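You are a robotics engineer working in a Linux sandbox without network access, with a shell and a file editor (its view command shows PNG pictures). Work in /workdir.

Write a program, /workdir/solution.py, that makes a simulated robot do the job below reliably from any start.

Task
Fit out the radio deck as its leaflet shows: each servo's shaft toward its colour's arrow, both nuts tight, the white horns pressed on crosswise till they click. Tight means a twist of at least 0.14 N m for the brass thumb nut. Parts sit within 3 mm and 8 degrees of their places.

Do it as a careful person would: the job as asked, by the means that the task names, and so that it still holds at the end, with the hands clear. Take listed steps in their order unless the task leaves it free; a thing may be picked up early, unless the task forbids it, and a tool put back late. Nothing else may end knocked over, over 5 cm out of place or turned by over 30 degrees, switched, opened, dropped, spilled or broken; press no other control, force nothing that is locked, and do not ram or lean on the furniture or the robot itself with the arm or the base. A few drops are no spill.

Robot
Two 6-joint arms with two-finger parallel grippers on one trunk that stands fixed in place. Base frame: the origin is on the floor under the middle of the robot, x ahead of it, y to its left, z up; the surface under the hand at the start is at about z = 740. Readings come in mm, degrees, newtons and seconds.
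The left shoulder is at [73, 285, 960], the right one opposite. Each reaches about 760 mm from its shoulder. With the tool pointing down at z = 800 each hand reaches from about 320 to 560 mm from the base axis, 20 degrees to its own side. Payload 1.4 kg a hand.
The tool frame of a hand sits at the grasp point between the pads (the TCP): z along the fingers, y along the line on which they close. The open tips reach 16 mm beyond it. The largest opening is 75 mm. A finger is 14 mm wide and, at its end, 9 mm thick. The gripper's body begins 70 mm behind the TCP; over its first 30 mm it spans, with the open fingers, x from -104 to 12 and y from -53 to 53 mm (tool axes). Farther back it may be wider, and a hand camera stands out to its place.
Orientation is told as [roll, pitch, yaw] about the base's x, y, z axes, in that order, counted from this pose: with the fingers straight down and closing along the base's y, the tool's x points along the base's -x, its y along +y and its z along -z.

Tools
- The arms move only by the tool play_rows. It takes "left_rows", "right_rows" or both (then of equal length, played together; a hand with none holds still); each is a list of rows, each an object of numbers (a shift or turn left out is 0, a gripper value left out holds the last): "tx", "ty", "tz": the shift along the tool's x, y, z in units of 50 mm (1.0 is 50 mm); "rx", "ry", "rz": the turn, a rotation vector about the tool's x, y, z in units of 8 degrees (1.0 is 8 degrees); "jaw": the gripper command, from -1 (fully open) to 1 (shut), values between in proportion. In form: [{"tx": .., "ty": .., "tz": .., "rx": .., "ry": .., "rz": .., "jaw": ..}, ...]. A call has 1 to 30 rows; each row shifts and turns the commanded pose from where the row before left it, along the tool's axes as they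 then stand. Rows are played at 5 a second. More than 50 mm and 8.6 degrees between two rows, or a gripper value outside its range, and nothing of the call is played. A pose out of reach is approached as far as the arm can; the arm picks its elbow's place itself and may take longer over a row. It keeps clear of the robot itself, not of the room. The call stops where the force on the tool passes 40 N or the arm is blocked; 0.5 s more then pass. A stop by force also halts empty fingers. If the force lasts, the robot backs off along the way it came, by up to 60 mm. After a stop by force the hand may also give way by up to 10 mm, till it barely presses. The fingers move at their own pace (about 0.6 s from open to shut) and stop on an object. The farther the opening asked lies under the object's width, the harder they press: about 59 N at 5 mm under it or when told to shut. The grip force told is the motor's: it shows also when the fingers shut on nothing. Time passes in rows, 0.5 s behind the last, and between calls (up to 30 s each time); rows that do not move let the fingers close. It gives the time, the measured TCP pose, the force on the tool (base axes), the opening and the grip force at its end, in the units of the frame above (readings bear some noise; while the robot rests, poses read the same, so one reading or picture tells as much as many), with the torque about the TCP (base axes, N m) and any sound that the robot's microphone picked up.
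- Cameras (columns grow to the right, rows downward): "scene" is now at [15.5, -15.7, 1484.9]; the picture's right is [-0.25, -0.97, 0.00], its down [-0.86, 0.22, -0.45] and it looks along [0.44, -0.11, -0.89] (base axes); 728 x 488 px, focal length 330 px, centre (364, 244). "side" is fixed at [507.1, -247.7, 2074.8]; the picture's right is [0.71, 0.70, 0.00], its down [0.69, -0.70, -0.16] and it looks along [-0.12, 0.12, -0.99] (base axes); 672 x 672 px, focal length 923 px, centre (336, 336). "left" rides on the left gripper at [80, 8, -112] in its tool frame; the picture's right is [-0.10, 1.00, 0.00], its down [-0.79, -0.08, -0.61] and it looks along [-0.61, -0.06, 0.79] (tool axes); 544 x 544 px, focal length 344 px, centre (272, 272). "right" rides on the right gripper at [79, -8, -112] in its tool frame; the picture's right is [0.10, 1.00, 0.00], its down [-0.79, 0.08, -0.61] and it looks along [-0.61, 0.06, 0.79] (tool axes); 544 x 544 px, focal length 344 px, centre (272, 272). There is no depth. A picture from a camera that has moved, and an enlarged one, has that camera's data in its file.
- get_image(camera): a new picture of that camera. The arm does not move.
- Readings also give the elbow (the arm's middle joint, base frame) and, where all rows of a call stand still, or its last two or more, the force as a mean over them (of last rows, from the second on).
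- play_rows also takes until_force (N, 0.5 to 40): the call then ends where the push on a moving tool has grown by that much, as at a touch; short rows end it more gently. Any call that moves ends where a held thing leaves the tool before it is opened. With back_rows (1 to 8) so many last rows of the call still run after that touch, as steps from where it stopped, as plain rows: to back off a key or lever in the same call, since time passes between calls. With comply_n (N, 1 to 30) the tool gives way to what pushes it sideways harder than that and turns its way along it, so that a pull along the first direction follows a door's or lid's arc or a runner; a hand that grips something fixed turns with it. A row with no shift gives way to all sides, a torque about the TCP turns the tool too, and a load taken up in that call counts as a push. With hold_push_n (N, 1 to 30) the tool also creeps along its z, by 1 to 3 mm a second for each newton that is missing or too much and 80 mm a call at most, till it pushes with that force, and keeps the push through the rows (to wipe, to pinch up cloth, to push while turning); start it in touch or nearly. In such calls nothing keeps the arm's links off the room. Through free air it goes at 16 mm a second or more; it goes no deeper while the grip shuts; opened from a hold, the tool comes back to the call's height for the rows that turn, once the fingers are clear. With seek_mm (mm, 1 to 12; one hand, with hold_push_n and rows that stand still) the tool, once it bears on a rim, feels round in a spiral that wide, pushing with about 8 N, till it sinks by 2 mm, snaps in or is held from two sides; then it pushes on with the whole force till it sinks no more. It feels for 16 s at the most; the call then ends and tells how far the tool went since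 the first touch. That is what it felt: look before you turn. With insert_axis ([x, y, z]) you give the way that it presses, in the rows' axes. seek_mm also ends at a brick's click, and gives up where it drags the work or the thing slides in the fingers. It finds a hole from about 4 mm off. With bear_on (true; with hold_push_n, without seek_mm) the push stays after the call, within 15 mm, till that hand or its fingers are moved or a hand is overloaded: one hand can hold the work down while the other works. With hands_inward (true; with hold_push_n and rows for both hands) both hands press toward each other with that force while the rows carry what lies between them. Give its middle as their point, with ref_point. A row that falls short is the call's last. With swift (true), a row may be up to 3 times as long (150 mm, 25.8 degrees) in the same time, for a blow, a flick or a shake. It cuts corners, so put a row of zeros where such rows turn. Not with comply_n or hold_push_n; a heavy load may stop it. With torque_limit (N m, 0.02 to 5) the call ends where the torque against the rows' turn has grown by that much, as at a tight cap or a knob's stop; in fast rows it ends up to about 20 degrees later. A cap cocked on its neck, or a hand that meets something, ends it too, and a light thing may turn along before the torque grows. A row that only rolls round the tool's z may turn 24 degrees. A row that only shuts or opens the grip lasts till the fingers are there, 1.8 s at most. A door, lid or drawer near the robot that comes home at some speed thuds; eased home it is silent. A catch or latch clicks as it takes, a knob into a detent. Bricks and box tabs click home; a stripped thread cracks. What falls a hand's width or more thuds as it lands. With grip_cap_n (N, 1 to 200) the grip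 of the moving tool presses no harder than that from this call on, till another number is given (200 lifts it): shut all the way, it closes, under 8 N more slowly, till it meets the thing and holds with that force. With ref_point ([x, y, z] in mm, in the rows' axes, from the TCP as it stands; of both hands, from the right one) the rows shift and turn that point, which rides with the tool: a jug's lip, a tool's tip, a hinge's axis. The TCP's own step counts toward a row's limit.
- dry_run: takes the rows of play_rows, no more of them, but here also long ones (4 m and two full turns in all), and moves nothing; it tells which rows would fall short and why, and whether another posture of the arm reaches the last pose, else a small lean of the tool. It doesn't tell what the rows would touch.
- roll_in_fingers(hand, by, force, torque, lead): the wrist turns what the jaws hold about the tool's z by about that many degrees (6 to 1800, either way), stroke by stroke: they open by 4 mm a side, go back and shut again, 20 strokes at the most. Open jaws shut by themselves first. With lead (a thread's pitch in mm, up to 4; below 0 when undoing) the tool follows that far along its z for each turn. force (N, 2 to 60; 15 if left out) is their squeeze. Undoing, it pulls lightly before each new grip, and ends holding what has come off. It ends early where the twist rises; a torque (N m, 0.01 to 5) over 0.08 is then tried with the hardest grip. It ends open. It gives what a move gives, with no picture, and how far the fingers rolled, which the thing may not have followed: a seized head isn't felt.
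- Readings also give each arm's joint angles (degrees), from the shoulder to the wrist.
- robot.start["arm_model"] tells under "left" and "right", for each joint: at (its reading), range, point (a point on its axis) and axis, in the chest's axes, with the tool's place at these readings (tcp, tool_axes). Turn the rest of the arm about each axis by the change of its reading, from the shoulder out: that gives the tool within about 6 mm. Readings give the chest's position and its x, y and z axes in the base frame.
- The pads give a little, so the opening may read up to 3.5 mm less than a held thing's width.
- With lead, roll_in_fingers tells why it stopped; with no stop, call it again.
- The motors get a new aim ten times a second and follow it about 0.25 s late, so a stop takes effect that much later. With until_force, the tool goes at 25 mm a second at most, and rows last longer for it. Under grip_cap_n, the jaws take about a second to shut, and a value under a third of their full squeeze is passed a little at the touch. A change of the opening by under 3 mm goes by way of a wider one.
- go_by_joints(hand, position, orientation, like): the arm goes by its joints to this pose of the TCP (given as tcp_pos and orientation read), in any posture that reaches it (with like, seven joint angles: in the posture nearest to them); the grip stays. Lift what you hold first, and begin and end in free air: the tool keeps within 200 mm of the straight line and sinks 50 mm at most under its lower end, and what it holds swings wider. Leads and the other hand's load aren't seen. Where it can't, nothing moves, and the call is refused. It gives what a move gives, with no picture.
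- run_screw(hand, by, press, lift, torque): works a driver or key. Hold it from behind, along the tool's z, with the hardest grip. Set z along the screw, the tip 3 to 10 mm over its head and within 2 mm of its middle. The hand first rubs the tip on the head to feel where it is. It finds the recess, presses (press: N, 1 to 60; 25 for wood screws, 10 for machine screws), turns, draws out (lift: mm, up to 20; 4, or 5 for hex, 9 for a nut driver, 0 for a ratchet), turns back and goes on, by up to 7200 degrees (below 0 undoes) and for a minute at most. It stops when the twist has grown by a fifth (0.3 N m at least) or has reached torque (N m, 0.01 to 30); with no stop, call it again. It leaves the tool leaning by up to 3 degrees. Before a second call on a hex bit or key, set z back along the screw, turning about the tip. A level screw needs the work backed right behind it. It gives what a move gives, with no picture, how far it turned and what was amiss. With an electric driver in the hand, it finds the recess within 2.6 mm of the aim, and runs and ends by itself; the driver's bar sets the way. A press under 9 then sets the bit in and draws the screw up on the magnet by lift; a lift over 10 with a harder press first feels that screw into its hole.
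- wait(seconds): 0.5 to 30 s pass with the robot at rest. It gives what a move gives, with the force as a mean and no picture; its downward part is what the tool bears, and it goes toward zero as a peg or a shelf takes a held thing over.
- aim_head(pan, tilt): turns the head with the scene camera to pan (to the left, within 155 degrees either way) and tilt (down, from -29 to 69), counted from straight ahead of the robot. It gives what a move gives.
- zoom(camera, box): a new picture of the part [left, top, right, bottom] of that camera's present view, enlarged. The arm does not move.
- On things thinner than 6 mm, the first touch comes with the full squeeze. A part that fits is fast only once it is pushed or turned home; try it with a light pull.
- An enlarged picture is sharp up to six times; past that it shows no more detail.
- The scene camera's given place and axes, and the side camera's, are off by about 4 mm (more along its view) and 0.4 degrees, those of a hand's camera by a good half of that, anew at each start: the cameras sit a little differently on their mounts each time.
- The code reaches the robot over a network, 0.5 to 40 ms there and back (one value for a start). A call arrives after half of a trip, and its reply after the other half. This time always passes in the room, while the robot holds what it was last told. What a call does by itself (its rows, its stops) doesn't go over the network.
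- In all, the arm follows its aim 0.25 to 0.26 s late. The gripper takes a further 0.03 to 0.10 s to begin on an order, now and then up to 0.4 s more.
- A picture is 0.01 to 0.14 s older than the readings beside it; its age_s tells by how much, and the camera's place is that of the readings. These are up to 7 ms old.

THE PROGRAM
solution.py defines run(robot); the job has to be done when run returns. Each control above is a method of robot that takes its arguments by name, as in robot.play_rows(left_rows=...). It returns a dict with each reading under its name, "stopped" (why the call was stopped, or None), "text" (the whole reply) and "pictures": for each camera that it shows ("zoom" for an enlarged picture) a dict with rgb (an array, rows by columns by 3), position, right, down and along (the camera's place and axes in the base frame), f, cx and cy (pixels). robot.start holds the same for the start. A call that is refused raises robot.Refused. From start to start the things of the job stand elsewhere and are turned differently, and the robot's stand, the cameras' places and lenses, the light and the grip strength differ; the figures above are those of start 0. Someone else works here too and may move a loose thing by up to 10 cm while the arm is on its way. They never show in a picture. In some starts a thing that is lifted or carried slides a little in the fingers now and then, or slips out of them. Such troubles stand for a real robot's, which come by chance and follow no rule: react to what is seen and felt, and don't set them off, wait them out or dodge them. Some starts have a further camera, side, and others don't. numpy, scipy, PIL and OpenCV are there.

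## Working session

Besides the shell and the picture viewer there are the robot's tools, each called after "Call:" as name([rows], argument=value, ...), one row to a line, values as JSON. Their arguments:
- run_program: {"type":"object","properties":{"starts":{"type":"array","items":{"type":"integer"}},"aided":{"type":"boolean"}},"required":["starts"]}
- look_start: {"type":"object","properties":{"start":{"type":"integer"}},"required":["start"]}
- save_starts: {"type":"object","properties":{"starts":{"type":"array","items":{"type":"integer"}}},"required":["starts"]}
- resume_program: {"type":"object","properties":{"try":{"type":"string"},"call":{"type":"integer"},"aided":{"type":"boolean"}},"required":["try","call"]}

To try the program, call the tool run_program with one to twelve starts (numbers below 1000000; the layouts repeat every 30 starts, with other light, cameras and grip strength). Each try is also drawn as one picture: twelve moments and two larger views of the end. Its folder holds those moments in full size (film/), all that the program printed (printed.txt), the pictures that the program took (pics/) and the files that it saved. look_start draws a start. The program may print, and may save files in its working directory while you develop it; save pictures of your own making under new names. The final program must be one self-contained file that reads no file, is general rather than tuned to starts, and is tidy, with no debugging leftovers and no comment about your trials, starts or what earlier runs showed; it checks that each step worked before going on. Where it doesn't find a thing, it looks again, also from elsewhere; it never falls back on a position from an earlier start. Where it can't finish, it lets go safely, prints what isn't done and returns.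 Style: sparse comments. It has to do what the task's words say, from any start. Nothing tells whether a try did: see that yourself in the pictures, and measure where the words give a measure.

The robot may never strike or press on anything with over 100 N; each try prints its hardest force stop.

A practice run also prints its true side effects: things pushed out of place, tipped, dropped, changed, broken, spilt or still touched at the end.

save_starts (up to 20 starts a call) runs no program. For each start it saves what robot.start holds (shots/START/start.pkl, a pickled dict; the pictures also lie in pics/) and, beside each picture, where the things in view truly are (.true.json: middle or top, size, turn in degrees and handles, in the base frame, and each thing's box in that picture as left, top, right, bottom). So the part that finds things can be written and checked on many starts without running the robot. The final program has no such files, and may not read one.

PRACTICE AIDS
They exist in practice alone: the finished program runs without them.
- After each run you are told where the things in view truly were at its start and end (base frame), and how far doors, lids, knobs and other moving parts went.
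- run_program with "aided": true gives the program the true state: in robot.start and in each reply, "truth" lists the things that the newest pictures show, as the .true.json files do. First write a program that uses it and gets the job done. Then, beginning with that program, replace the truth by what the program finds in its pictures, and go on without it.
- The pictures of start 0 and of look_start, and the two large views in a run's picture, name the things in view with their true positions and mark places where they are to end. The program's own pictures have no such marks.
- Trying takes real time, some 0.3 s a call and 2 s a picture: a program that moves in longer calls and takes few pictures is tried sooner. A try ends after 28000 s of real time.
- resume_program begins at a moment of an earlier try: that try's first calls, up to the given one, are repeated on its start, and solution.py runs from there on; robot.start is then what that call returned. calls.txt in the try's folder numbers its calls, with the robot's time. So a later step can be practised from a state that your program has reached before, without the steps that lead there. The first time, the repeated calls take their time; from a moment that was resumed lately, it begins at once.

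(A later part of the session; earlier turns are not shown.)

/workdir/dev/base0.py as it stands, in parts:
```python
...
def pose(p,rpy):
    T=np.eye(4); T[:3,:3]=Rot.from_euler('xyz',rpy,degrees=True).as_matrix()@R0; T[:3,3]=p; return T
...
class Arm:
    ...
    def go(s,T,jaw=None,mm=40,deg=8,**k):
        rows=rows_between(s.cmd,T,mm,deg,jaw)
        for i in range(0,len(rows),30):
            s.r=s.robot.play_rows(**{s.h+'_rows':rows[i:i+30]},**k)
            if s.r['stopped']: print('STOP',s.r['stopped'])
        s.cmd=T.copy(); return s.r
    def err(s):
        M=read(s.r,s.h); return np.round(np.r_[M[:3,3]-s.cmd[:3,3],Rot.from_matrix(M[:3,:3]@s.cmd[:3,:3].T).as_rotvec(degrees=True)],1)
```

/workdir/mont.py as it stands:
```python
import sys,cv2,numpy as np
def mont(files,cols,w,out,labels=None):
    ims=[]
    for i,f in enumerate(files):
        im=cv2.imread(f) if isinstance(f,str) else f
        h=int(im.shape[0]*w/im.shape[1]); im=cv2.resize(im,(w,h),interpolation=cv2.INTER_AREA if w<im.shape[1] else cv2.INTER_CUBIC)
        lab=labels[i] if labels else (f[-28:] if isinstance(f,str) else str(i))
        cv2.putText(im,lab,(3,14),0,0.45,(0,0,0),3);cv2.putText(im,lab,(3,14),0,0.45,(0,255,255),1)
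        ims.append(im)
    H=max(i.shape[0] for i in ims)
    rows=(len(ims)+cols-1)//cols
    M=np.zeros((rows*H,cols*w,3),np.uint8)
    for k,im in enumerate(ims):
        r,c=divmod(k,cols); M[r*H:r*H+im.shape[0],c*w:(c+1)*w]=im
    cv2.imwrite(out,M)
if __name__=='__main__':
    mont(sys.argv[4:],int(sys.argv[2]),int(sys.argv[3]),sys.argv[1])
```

View /workdir/tmp/m1.png

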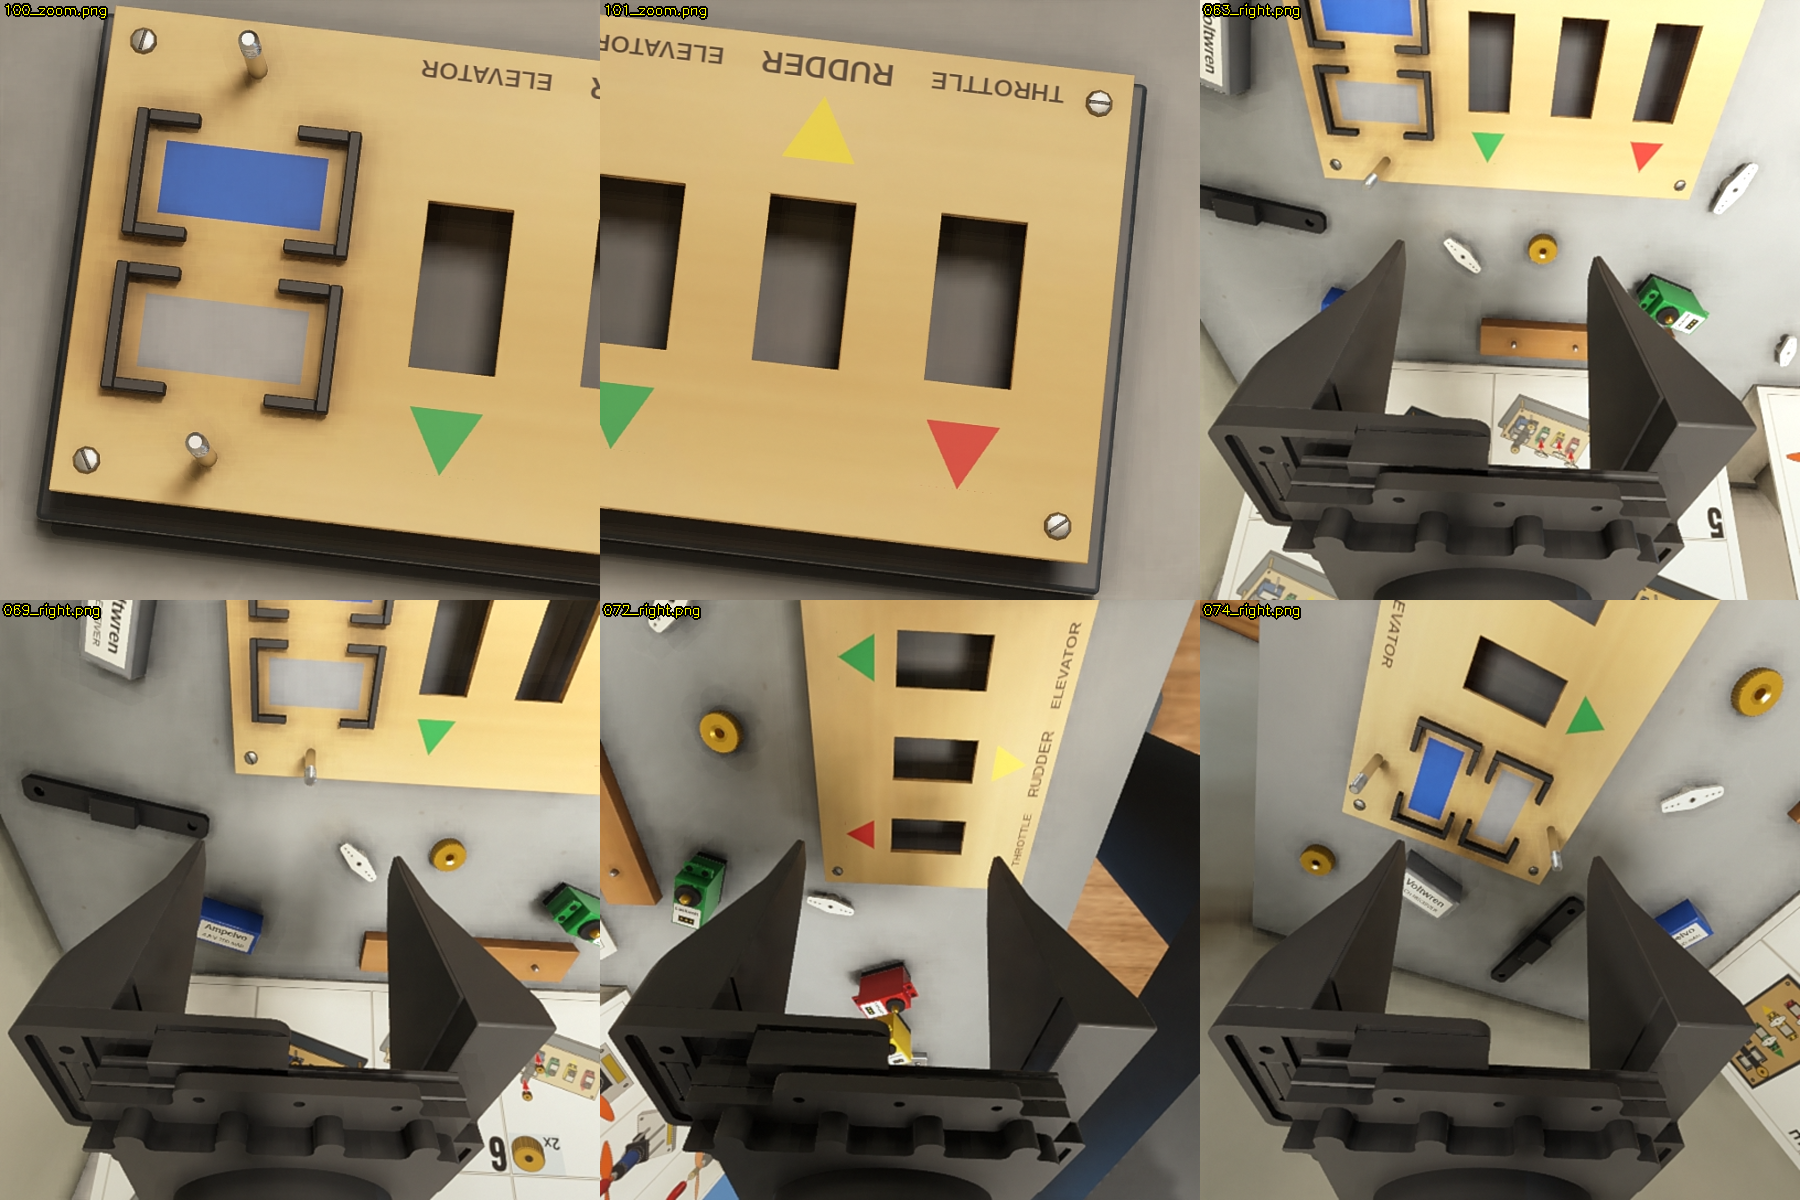

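```bash
cd /workdir; cat > dev/util.py <<'E'
import numpy as np, cv2, json, pickle
def load(p):
    c=json.load(open(p.replace('.png','.json'))); c={k:np.array(v) if isinstance(v,list) else v for k,v in c.items()}
    c['rgb']=cv2.imread(p)[:,:,::-1].copy(); return c
def proj(c,P):
    d=np.asarray(P,float)-c['position']; z=d@c['along']
    return np.stack([c['cx']+c['f']*(d@c['right'])/z-0.5,c['cy']+c['f']*(d@c['down'])/z-0.5],-1)
def back(c,uv,z):
    uv=np.asarray(uv,float)+0.5
    d=c['along']+(uv[...,:1]-c['cx'])/c['f']*c['right']+(uv[...,1:]-c['cy'])/c['f']*c['down']
    return c['position']+d*((z-c['position'][2])/d[...,2:])
def rect(c,O,ex,ey,xr,yr,s,grid=10):
    xs=np.arange(xr[0]*s,xr[1]*s)/s; ys=np.arange(yr[1]*s,yr[0]*s,-1)/s
    X,Y=np.meshgrid(xs,ys); P=np.array(O)+X[...,None]*np.array(ex)+Y[...,None]*np.array(ey)
    uv=proj(c,P).astype(np.float32); im=cv2.remap(c['rgb'],uv[...,0],uv[...,1],cv2.INTER_CUBIC)[:,:,::-1].copy()
    if grid:
      ov=im.copy()
      for x in range(-300,300,grid):
        u=int(round((x-xr[0])*s)); cv2.line(ov,(u,0),(u,im.shape[0]),(255,255,0),1); cv2.putText(im,str(x),(u+2,12),0,0.4,(0,0,255),1)
        v=int(round((yr[1]-x)*s)); cv2.line(ov,(0,v),(im.shape[1],v),(255,255,0),1); cv2.putText(im,str(x),(2,v-2),0,0.4,(0,0,255),1)
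      im=cv2.addWeighted(im,0.7,ov,0.3,0)
    return im
E
cd dev; python3 -c "
from util import *
a=load('../runs/004_start2/pics/100_zoom.png'); b=load('../runs/004_start2/pics/101_zoom.png')
s=672/600
for n,c,pts in (('a',a,dict(c1=(117,6),c2=(50,490),s1=(428,201),s2=(514,210),s3=(495,376),s4=(408,367),t1=(410,406),t2=(483,414),t3=(439,475),b1=(166,140),b2=(329,158),b3=(320,231),b4=(157,212),g1=(146,294),g2=(309,311),g3=(300,384),g4=(136,366),sc1=(144,41),sc2=(86,460),st1=(256,69),st2=(205,456))),
 ('b',b,dict(c3=(535,75),c4=(488,563),y1=(171,193),y2=(257,203),y3=(239,369),y4=(152,360),r1=(342,213),r2=(428,222),r3=(411,389),r4=(324,380),ty1=(182,156),ty2=(254,164),ty3=(225,96),tr1=(326,419),tr2=(400,428),tr3=(357,488),sc3=(499,103),sc4=(457,526)))):
    for k,p in pts.items():
        P=back(c,np.array(p)*s,780); print(k,np.round([-(P[1]+170),P[0]-325],1),end='; ')
"
```

```text
c1 [106.4 -56.7]; c2 [106.4  63.7]; s1 [ 24.1 -17.2]; s2 [  2.9 -17.4]; s3 [ 2.8 23.7]; s4 [24. 24.]; t1 [22.4 33.4]; t2 [ 4.6 33.2]; t3 [13.4 49.2]; b1 [ 89.9 -24.7]; b2 [ 49.6 -24.9]; b3 [49.5 -6.7]; b4 [89.8 -6.7]; g1 [89.7 13.7]; g2 [49.7 13.2]; g3 [49.6 31.2]; g4 [89.8 31.5]; sc1 [ 98.6 -48.7]; sc2 [98.8 55.5]; st1 [ 70.2 -44.9]; st2 [70.3 51.2]; c3 [-103.9  -57.1]; c4 [-104.1   63.2]; y1 [-18.2 -17.4]; y2 [-39.4 -17.4]; y3 [-39.4  23.6]; y4 [-18.2  23.9]; r1 [-60.3 -17.4]; r2 [-81.4 -17.6]; r3 [-81.4  23.6]; r4 [-60.2  23.9]; ty1 [-19.8 -26.9]; ty2 [-37.6 -27. ]; ty3 [-28.6 -43. ]; tr1 [-61.7  33.2]; tr2 [-79.8  33.3]; tr3 [-70.9  49. ]; sc3 [-95.8 -49.1]; sc4 [-95.8  55.2]; 
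```

```bash
cd /workdir/dev; python3 -c "
from util import *
import sys; sys.path.insert(0,'..')
from mont import mont
for name,ss in (('m1',range(0,15)),('m2',range(15,30))):
  ims=[]
  for s in ss:
    c=load(f'../shots/{s}/pics/000_side.png')
    im=rect(c,[0,0,740],[0,-1,0],[1,0,0],(-300,700),(100,780),0.6,100)
    for by in (-300,300): cv2.circle(im,(int((-by+300)*.6),int((780-60)*.6)),int(490*.6),(255,0,255),1)
    ims.append(im)
  mont(ims,3,600,f'../tmp/{name}.png',[str(s) for s in ss])
"
```

```text
(no output)
```

View /workdir/tmp/m1.png

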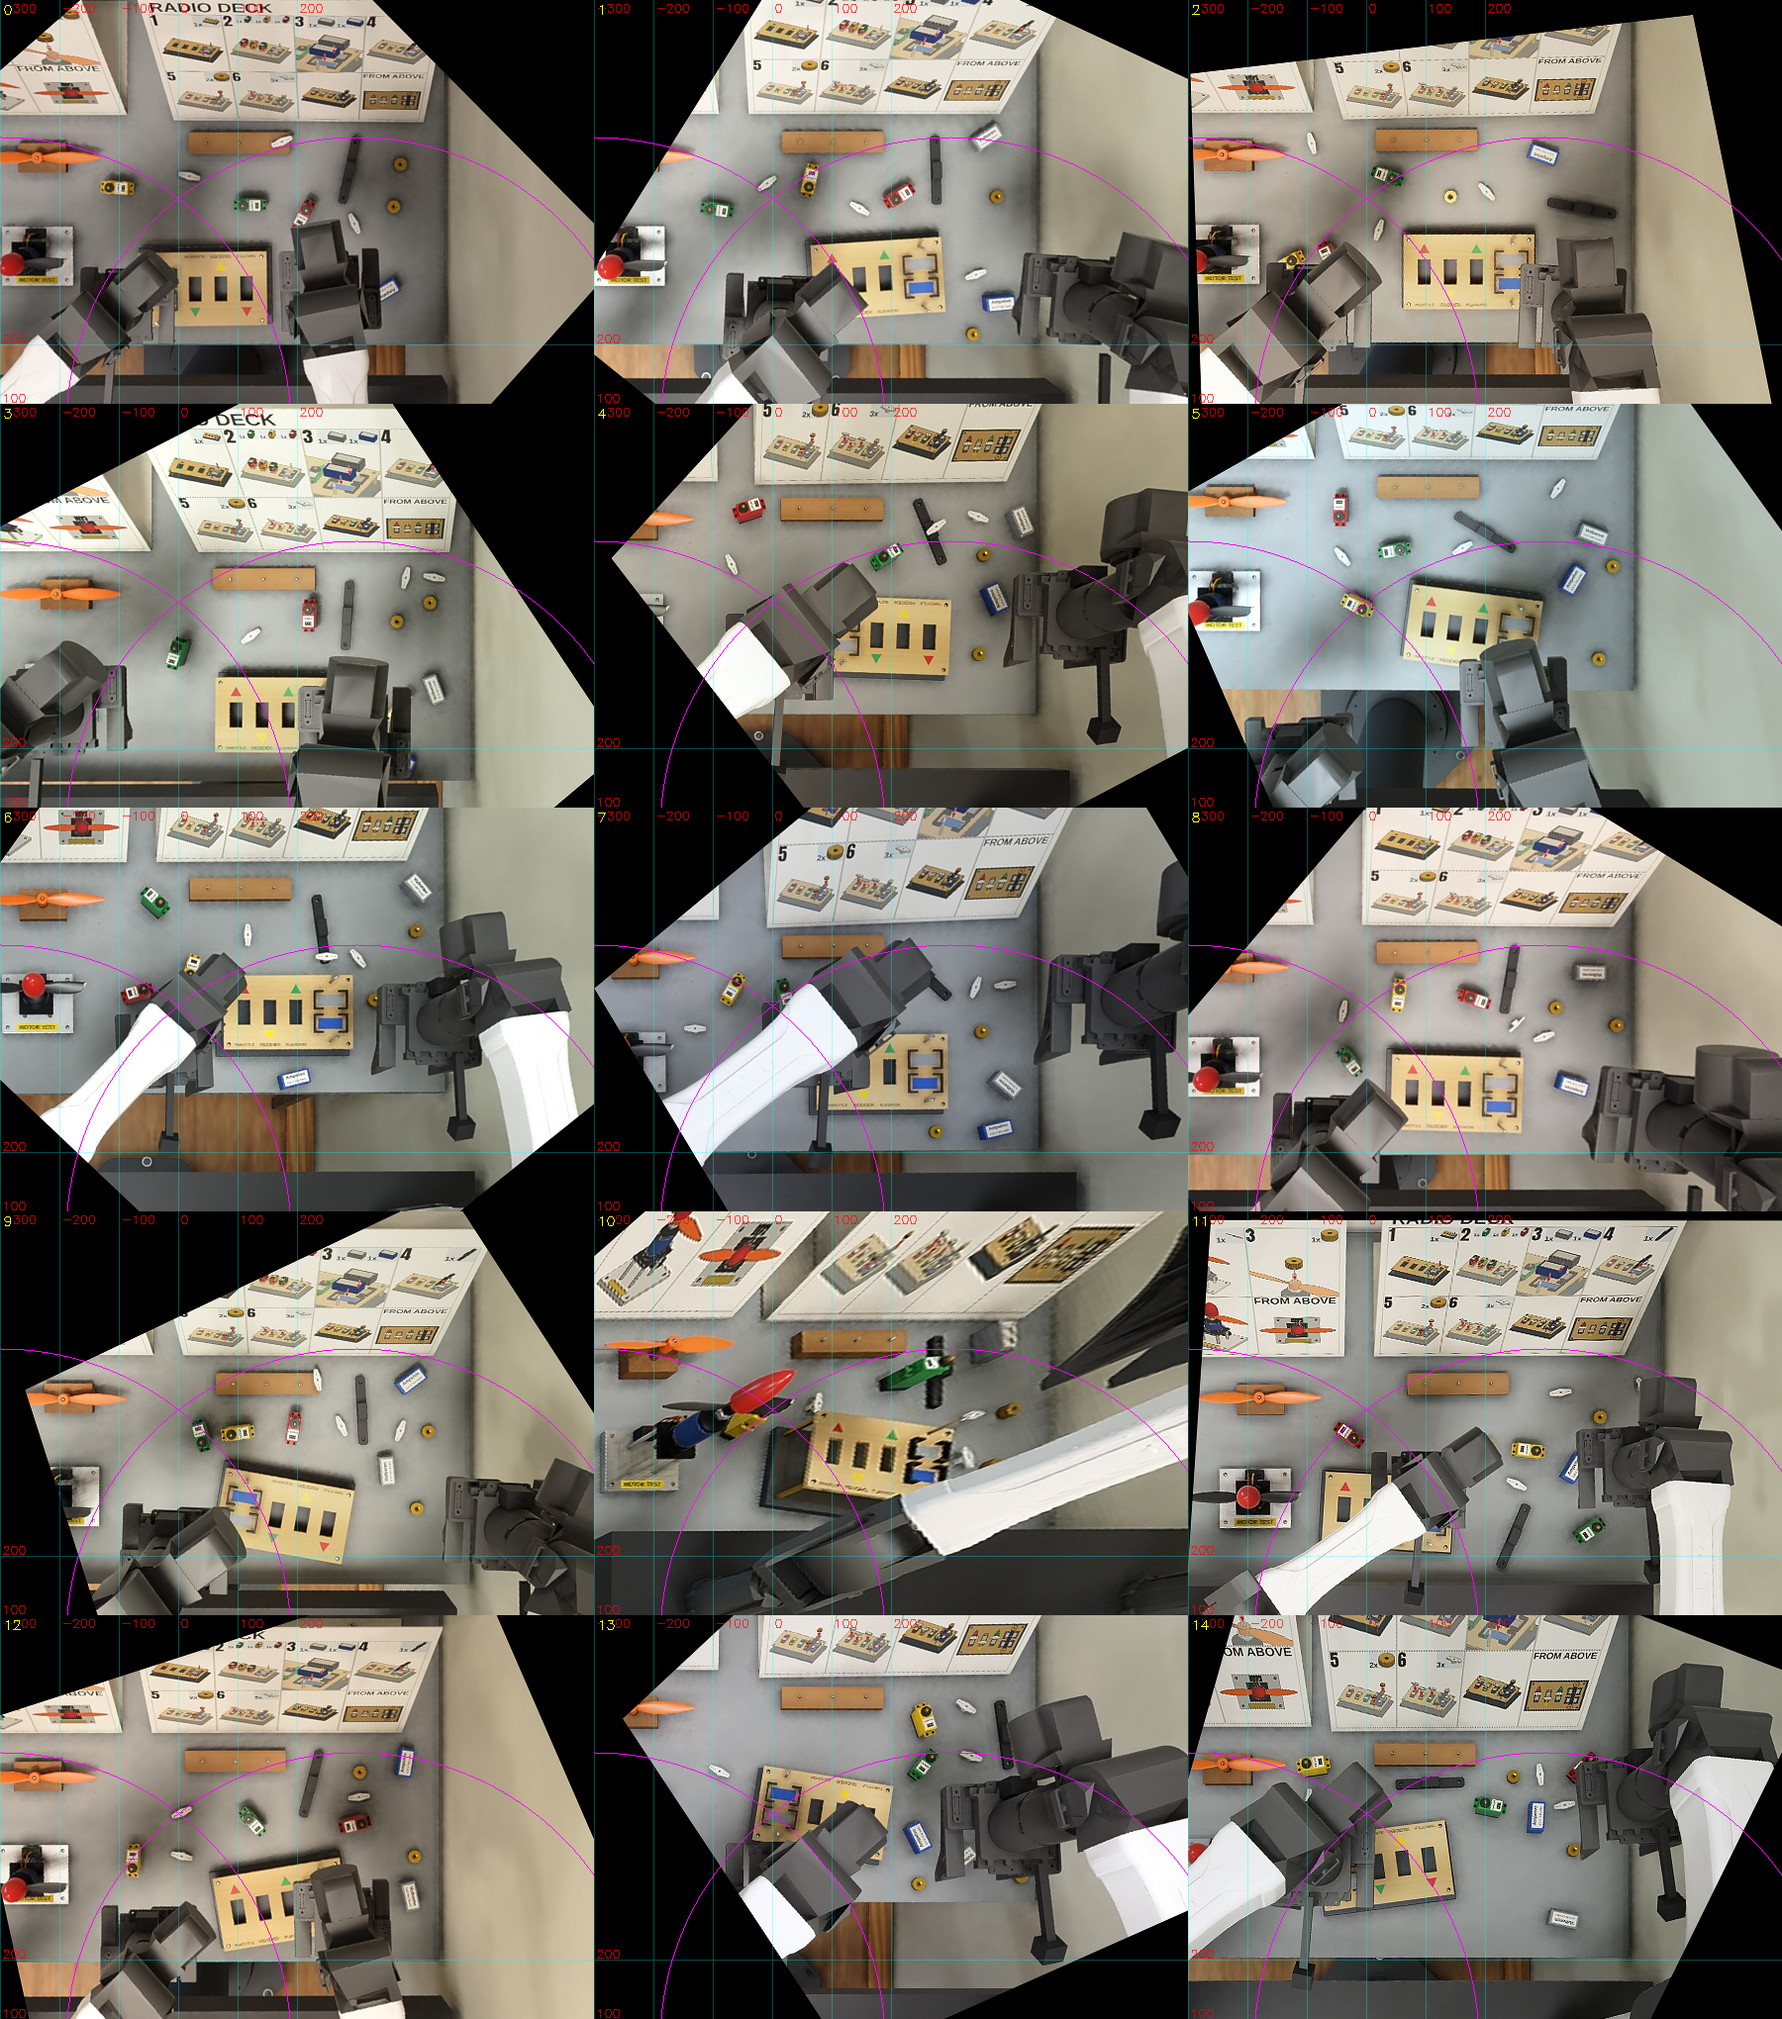

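View /workdir/tmp/m2.png

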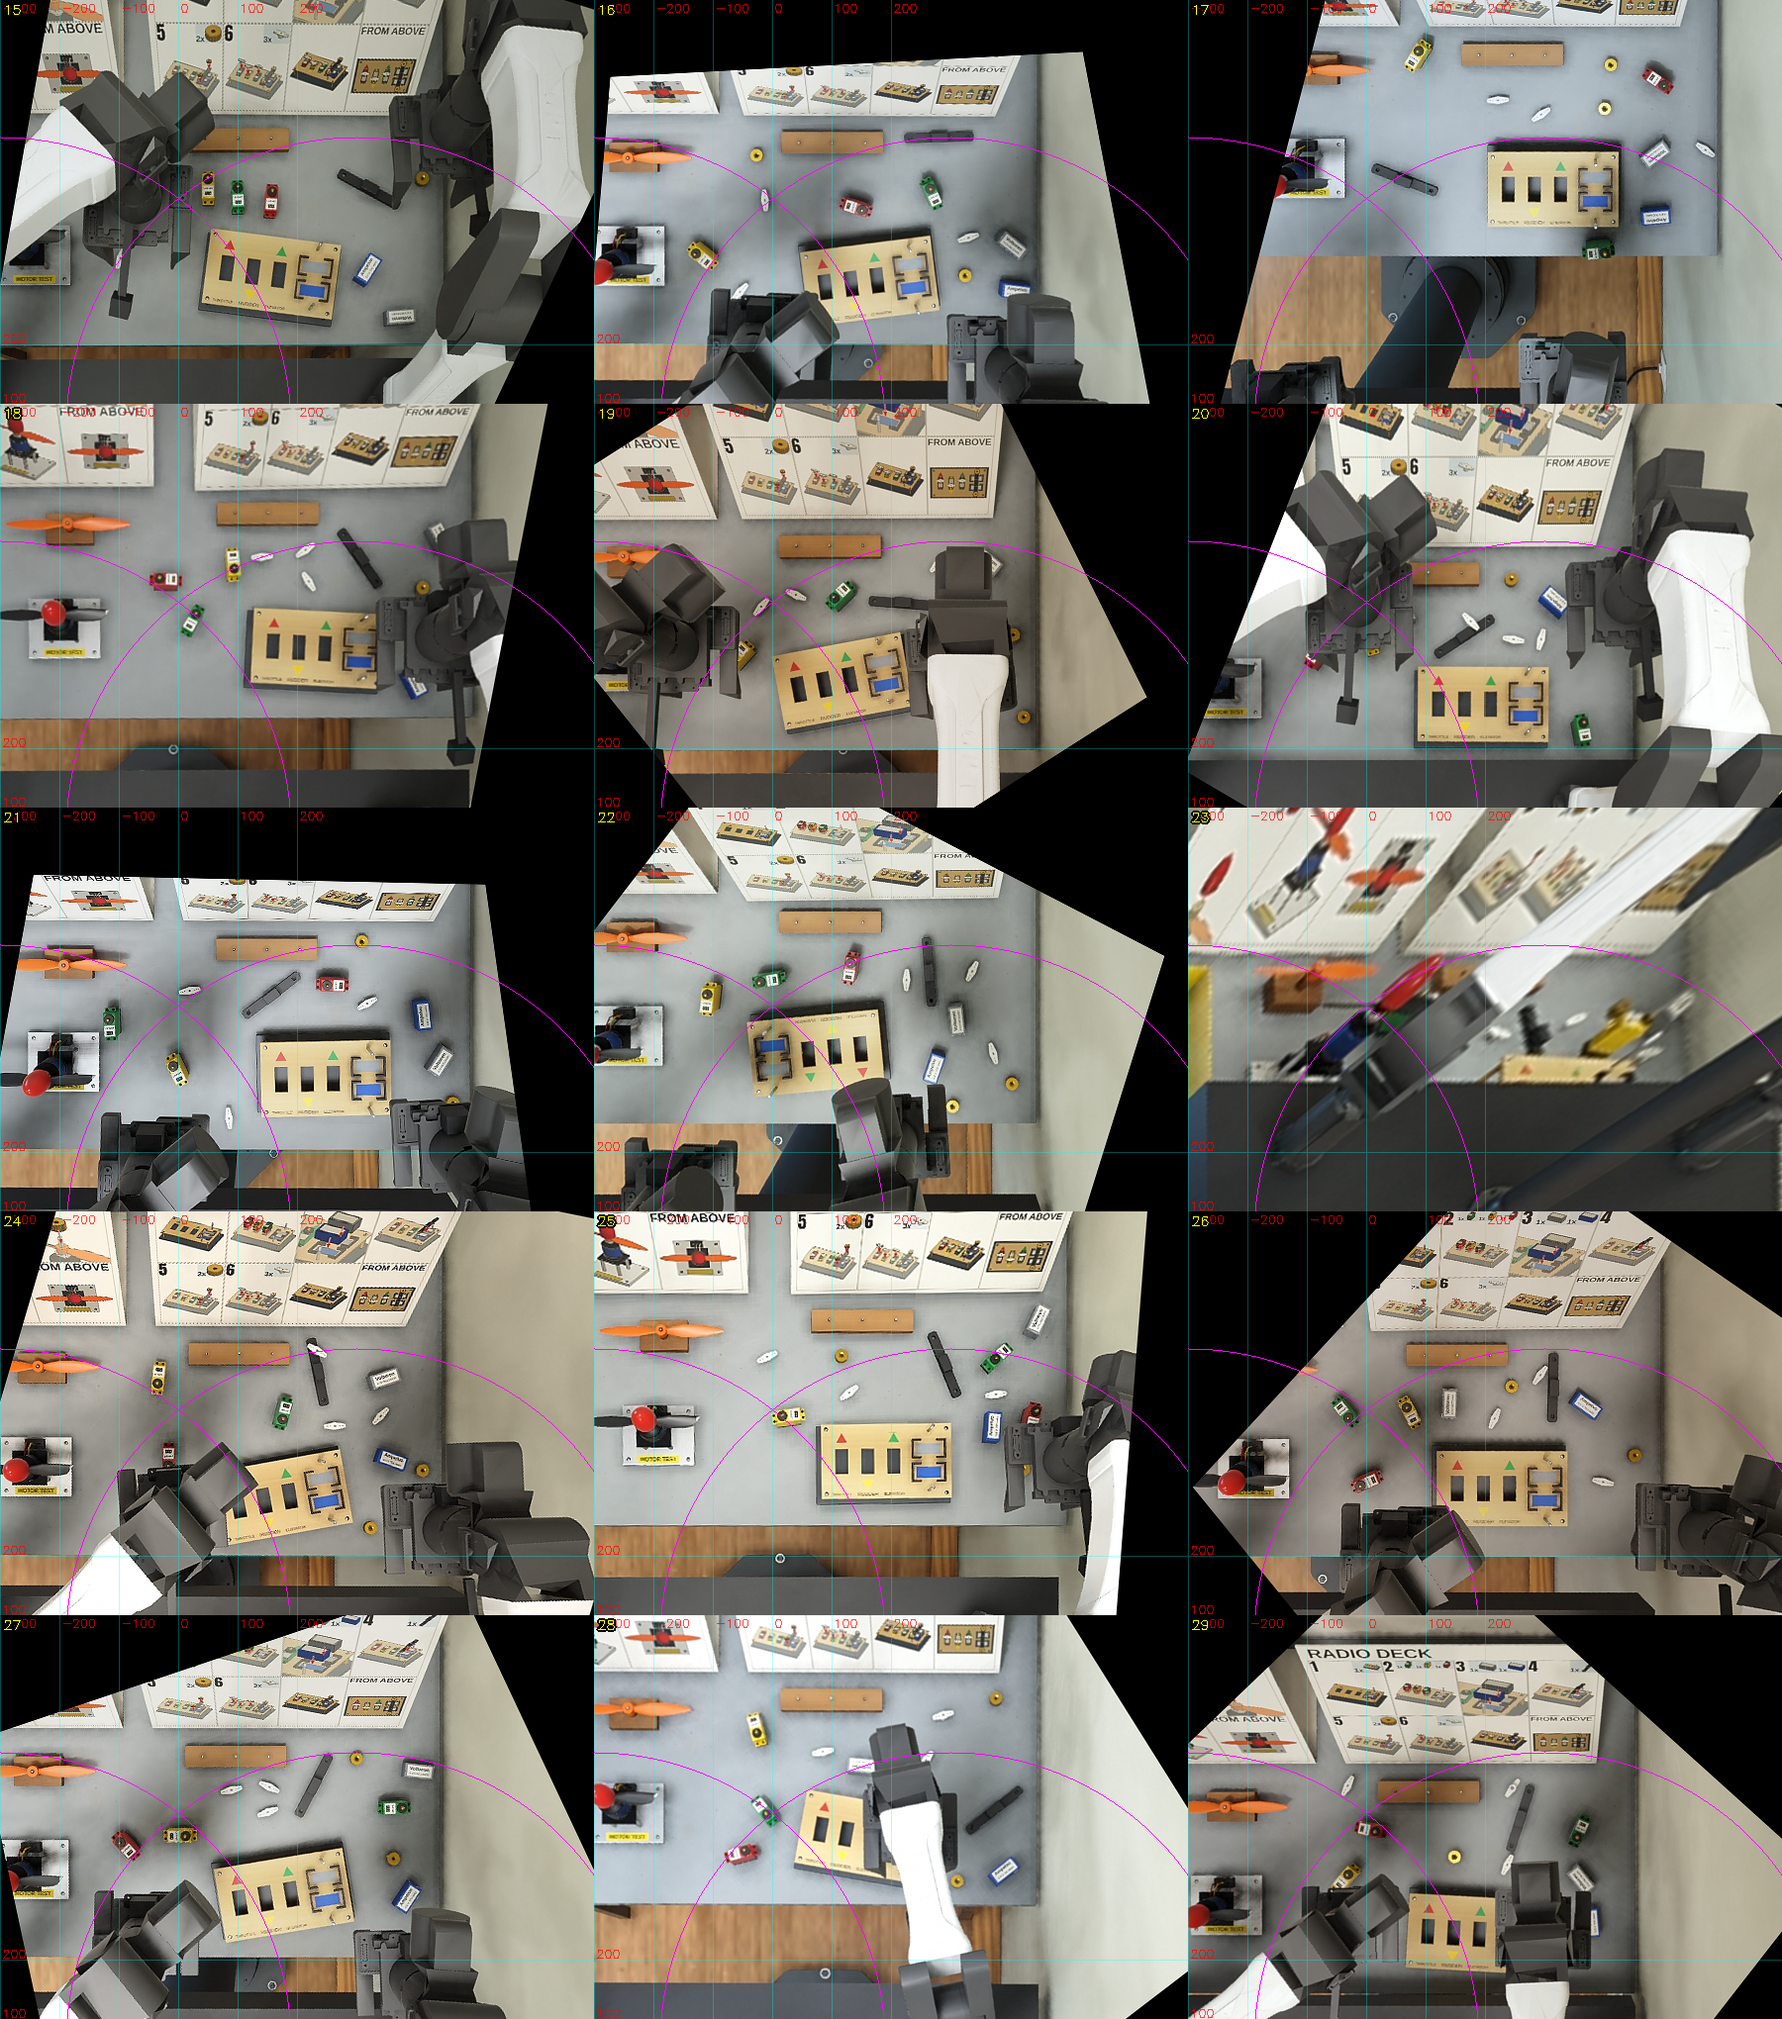

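```bash
cd /workdir
cat > dev/e2.py <<'E'
def run(robot):
    R=Arm(robot,'right'); L=Arm(robot,'left'); log=[]
    def zoom_at(cam,P,w):
        c=robot.start['pictures'][cam]; d=np.array(P)-c['position']; z=d@c['along']
        u=c['cx']+c['f']*d@c['right']/z; v=c['cy']+c['f']*d@c['down']/z; H,W=c['rgb'].shape[:2]; h=w*H/W
        r=robot.zoom(camera=cam,box=[u-w/2,v-h/2,u+w/2,v+h/2]); log.append((cam,P,L.r,r['pictures']['zoom']))
    L.go(pose([300,330,1000],[0,0,0])); R.go(pose([230,-370,1020],[0,0,0]))
    for P in ([347,59,763],[338,126,763],[480,-37,763],[515,-293,752],[426,-360,747],[454,-200,745],[446,-140,745],[323,-331,752]):
        zoom_at('side',P,112); zoom_at('scene',P,121)
    zoom_at('scene',[325,-238,800],121)
    L.go(pose([330,200,1020],[0,0,0]))
    for yaw,jaw in ((-22,-1),(-22,1),(-112,-1),(-112,1),(-112,0.3)):
        L.go(pose([330,100,960],[0,0,yaw]),jaw=jaw); L.go(L.cmd); L.go(L.cmd); print(L.err(),L.r['left_grip_width'])
        zoom_at('scene',[330,100,1060],500); zoom_at('scene',[330,100,985],190)
        r=robot.zoom(camera='left',box=[122,150,422,450]); log.append(('left',None,L.r,r['pictures']['zoom']))
    pickle.dump(log,open('log.pkl','wb'))
E
cat dev/base0.py dev/e2.py > solution.py
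```

```text
(no output)
```

Call:
run_program(starts=[2])

```text
start 2: the program crashed; ended at 8 s after 24 calls; force stops 0; side effects: none; picture: runs/005_start2/film.png
truly, at the start (base frame, mm): plywood deck middle [325.0, -170.0, 781.0], turned -90.0 degrees; red servo middle [347.0, 59.0, 763.0], turned 114.0 degrees; yellow servo middle [338.0, 126.0, 763.0], turned -152.0 degrees; green servo middle [480.0, -37.0, 763.0], turned 160.0 degrees; blue radio battery middle [515.0, -293.0, 752.0], turned 71.0 degrees; grey receiver middle [323.0, -331.0, 752.0], turned -20.0 degrees; black clamp strap middle [426.0, -360.0, 747.0], turned 169.0 degrees; white servo horn middle [535.0, 92.0, 745.0], turned 16.0 degrees; white servo horn middle [454.0, -200.0, 745.0], turned 43.0 degrees; white servo horn middle [390.0, -20.0, 745.0], turned 162.0 degrees; brass thumb nut middle [246.0, -346.0, 745.0], turned -125.0 degrees; brass thumb nut middle [446.0, -140.0, 745.0], turned -19.0 degrees; red nose cone middle [350.0, 240.0, 871.0], turned -90.0 degrees; broken black propeller middle [350.0, 250.0, 843.0], turned -90.0 degrees; horn holder middle [540.0, -100.0, 748.0], turned -90.0 degrees; orange propeller middle [515.0, 230.0, 771.0], turned -90.0 degrees
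truly, at the end (base frame, mm): plywood deck middle [325.0, -170.0, 781.0], turned -90.0 degrees; red servo middle [347.0, 59.0, 763.0], turned 114.0 degrees; yellow servo middle [338.0, 126.0, 763.0], turned -152.0 degrees; green servo middle [480.0, -37.0, 763.0], turned 160.0 degrees; blue radio battery middle [515.0, -293.0, 752.0], turned 71.0 degrees; grey receiver middle [323.0, -331.0, 752.0], turned -20.0 degrees; black clamp strap middle [426.0, -360.0, 747.0], turned 169.0 degrees; white servo horn middle [535.0, 92.0, 745.0], turned 16.0 degrees; white servo horn middle [454.0, -200.0, 745.0], turned 43.0 degrees; white servo horn middle [390.0, -20.0, 745.0], turned 162.0 degrees; brass thumb nut middle [246.0, -346.0, 745.0], turned -125.0 degrees; brass thumb nut middle [446.0, -140.0, 745.0], turned -19.0 degrees; red nose cone middle [350.0, 240.0, 871.0], turned -90.0 degrees; broken black propeller middle [350.0, 250.0, 843.0], turned -90.0 degrees; orange propeller middle [515.0, 230.0, 771.0], turned -90.0 degrees; propeller holder middle [515.0, 230.0, 759.0], turned -90.0 degrees
[-2.8  1.8 -0.9  0.   0.3  0.3] 75.0
Traceback (most recent call last):
  File "solution.py", line 40, in run
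    zoom_at('scene',[330,100,1060],500); zoom_at('scene',[330,100,985],190)
    ~~~~~~~^^^^^^^^^^^^^^^^^^^^^^^^^^^^
  File "solution.py", line 32, in zoom_at
    r=robot.zoom(camera=cam,box=[u-w/2,v-h/2,u+w/2,v+h/2]); log.append((cam,P,L.r,r['pictures']['zoom']))
Refused: -64.64271955772125 is not a number from 0 to 488
```

```bash
cd /workdir/dev; python3 -c "
from util import *
import sys; sys.path.insert(0,'..')
from mont import mont
L=pickle.load(open('../runs/005_start2/log.pkl','rb'))
ims=[]
def crop(i,w,h):
    im=L[i][3]['rgb'][:,:,::-1]; H,W=im.shape[:2]; return im[H//2-h//2:H//2+h//2,W//2-w//2:W//2+w//2].copy()
mont([crop(1,480,400),crop(3,480,400),crop(5,480,400),crop(11,240,200),crop(13,240,200),crop(9,480,400),crop(7,360,300),crop(16,580,484)],4,480,'../tmp/m1.png')
ims=[]
for i,P,yaw,z,xr,yr in ((4,[480,-37],160,776,(-35,35),(-35,35)),(6,[515,-293],71,764,(-35,35),(-35,35)),(8,[426,-360],169,745,(-65,65),(-65,65)),(10,[454,-200],43,749.5,(-25,25),(-25,25)),(12,[446,-140],0,750,(-20,20),(-20,20)),(14,[323,-331],-20,764,(-35,35),(-35,35))):
    a=np.radians(yaw); ims.append(rect(L[i][3],[*P,z],[np.cos(a),np.sin(a),0],[-np.sin(a),np.cos(a),0],xr,yr,600/(xr[1]-xr[0]),5 if xr[1]<40 else 10))
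mont(ims,3,600,'../tmp/m2.png')
"
```

```text
Traceback (most recent call last):
  File "<string>", line 5, in <module>
    L=pickle.load(open('../runs/005_start2/log.pkl','rb'))
                  ~~~~^^^^^^^^^^^^^^^^^^^^^^^^^^^^^^^^^^^
FileNotFoundError: [Errno 2] No such file or directory: '../runs/005_start2/log.pkl'
```

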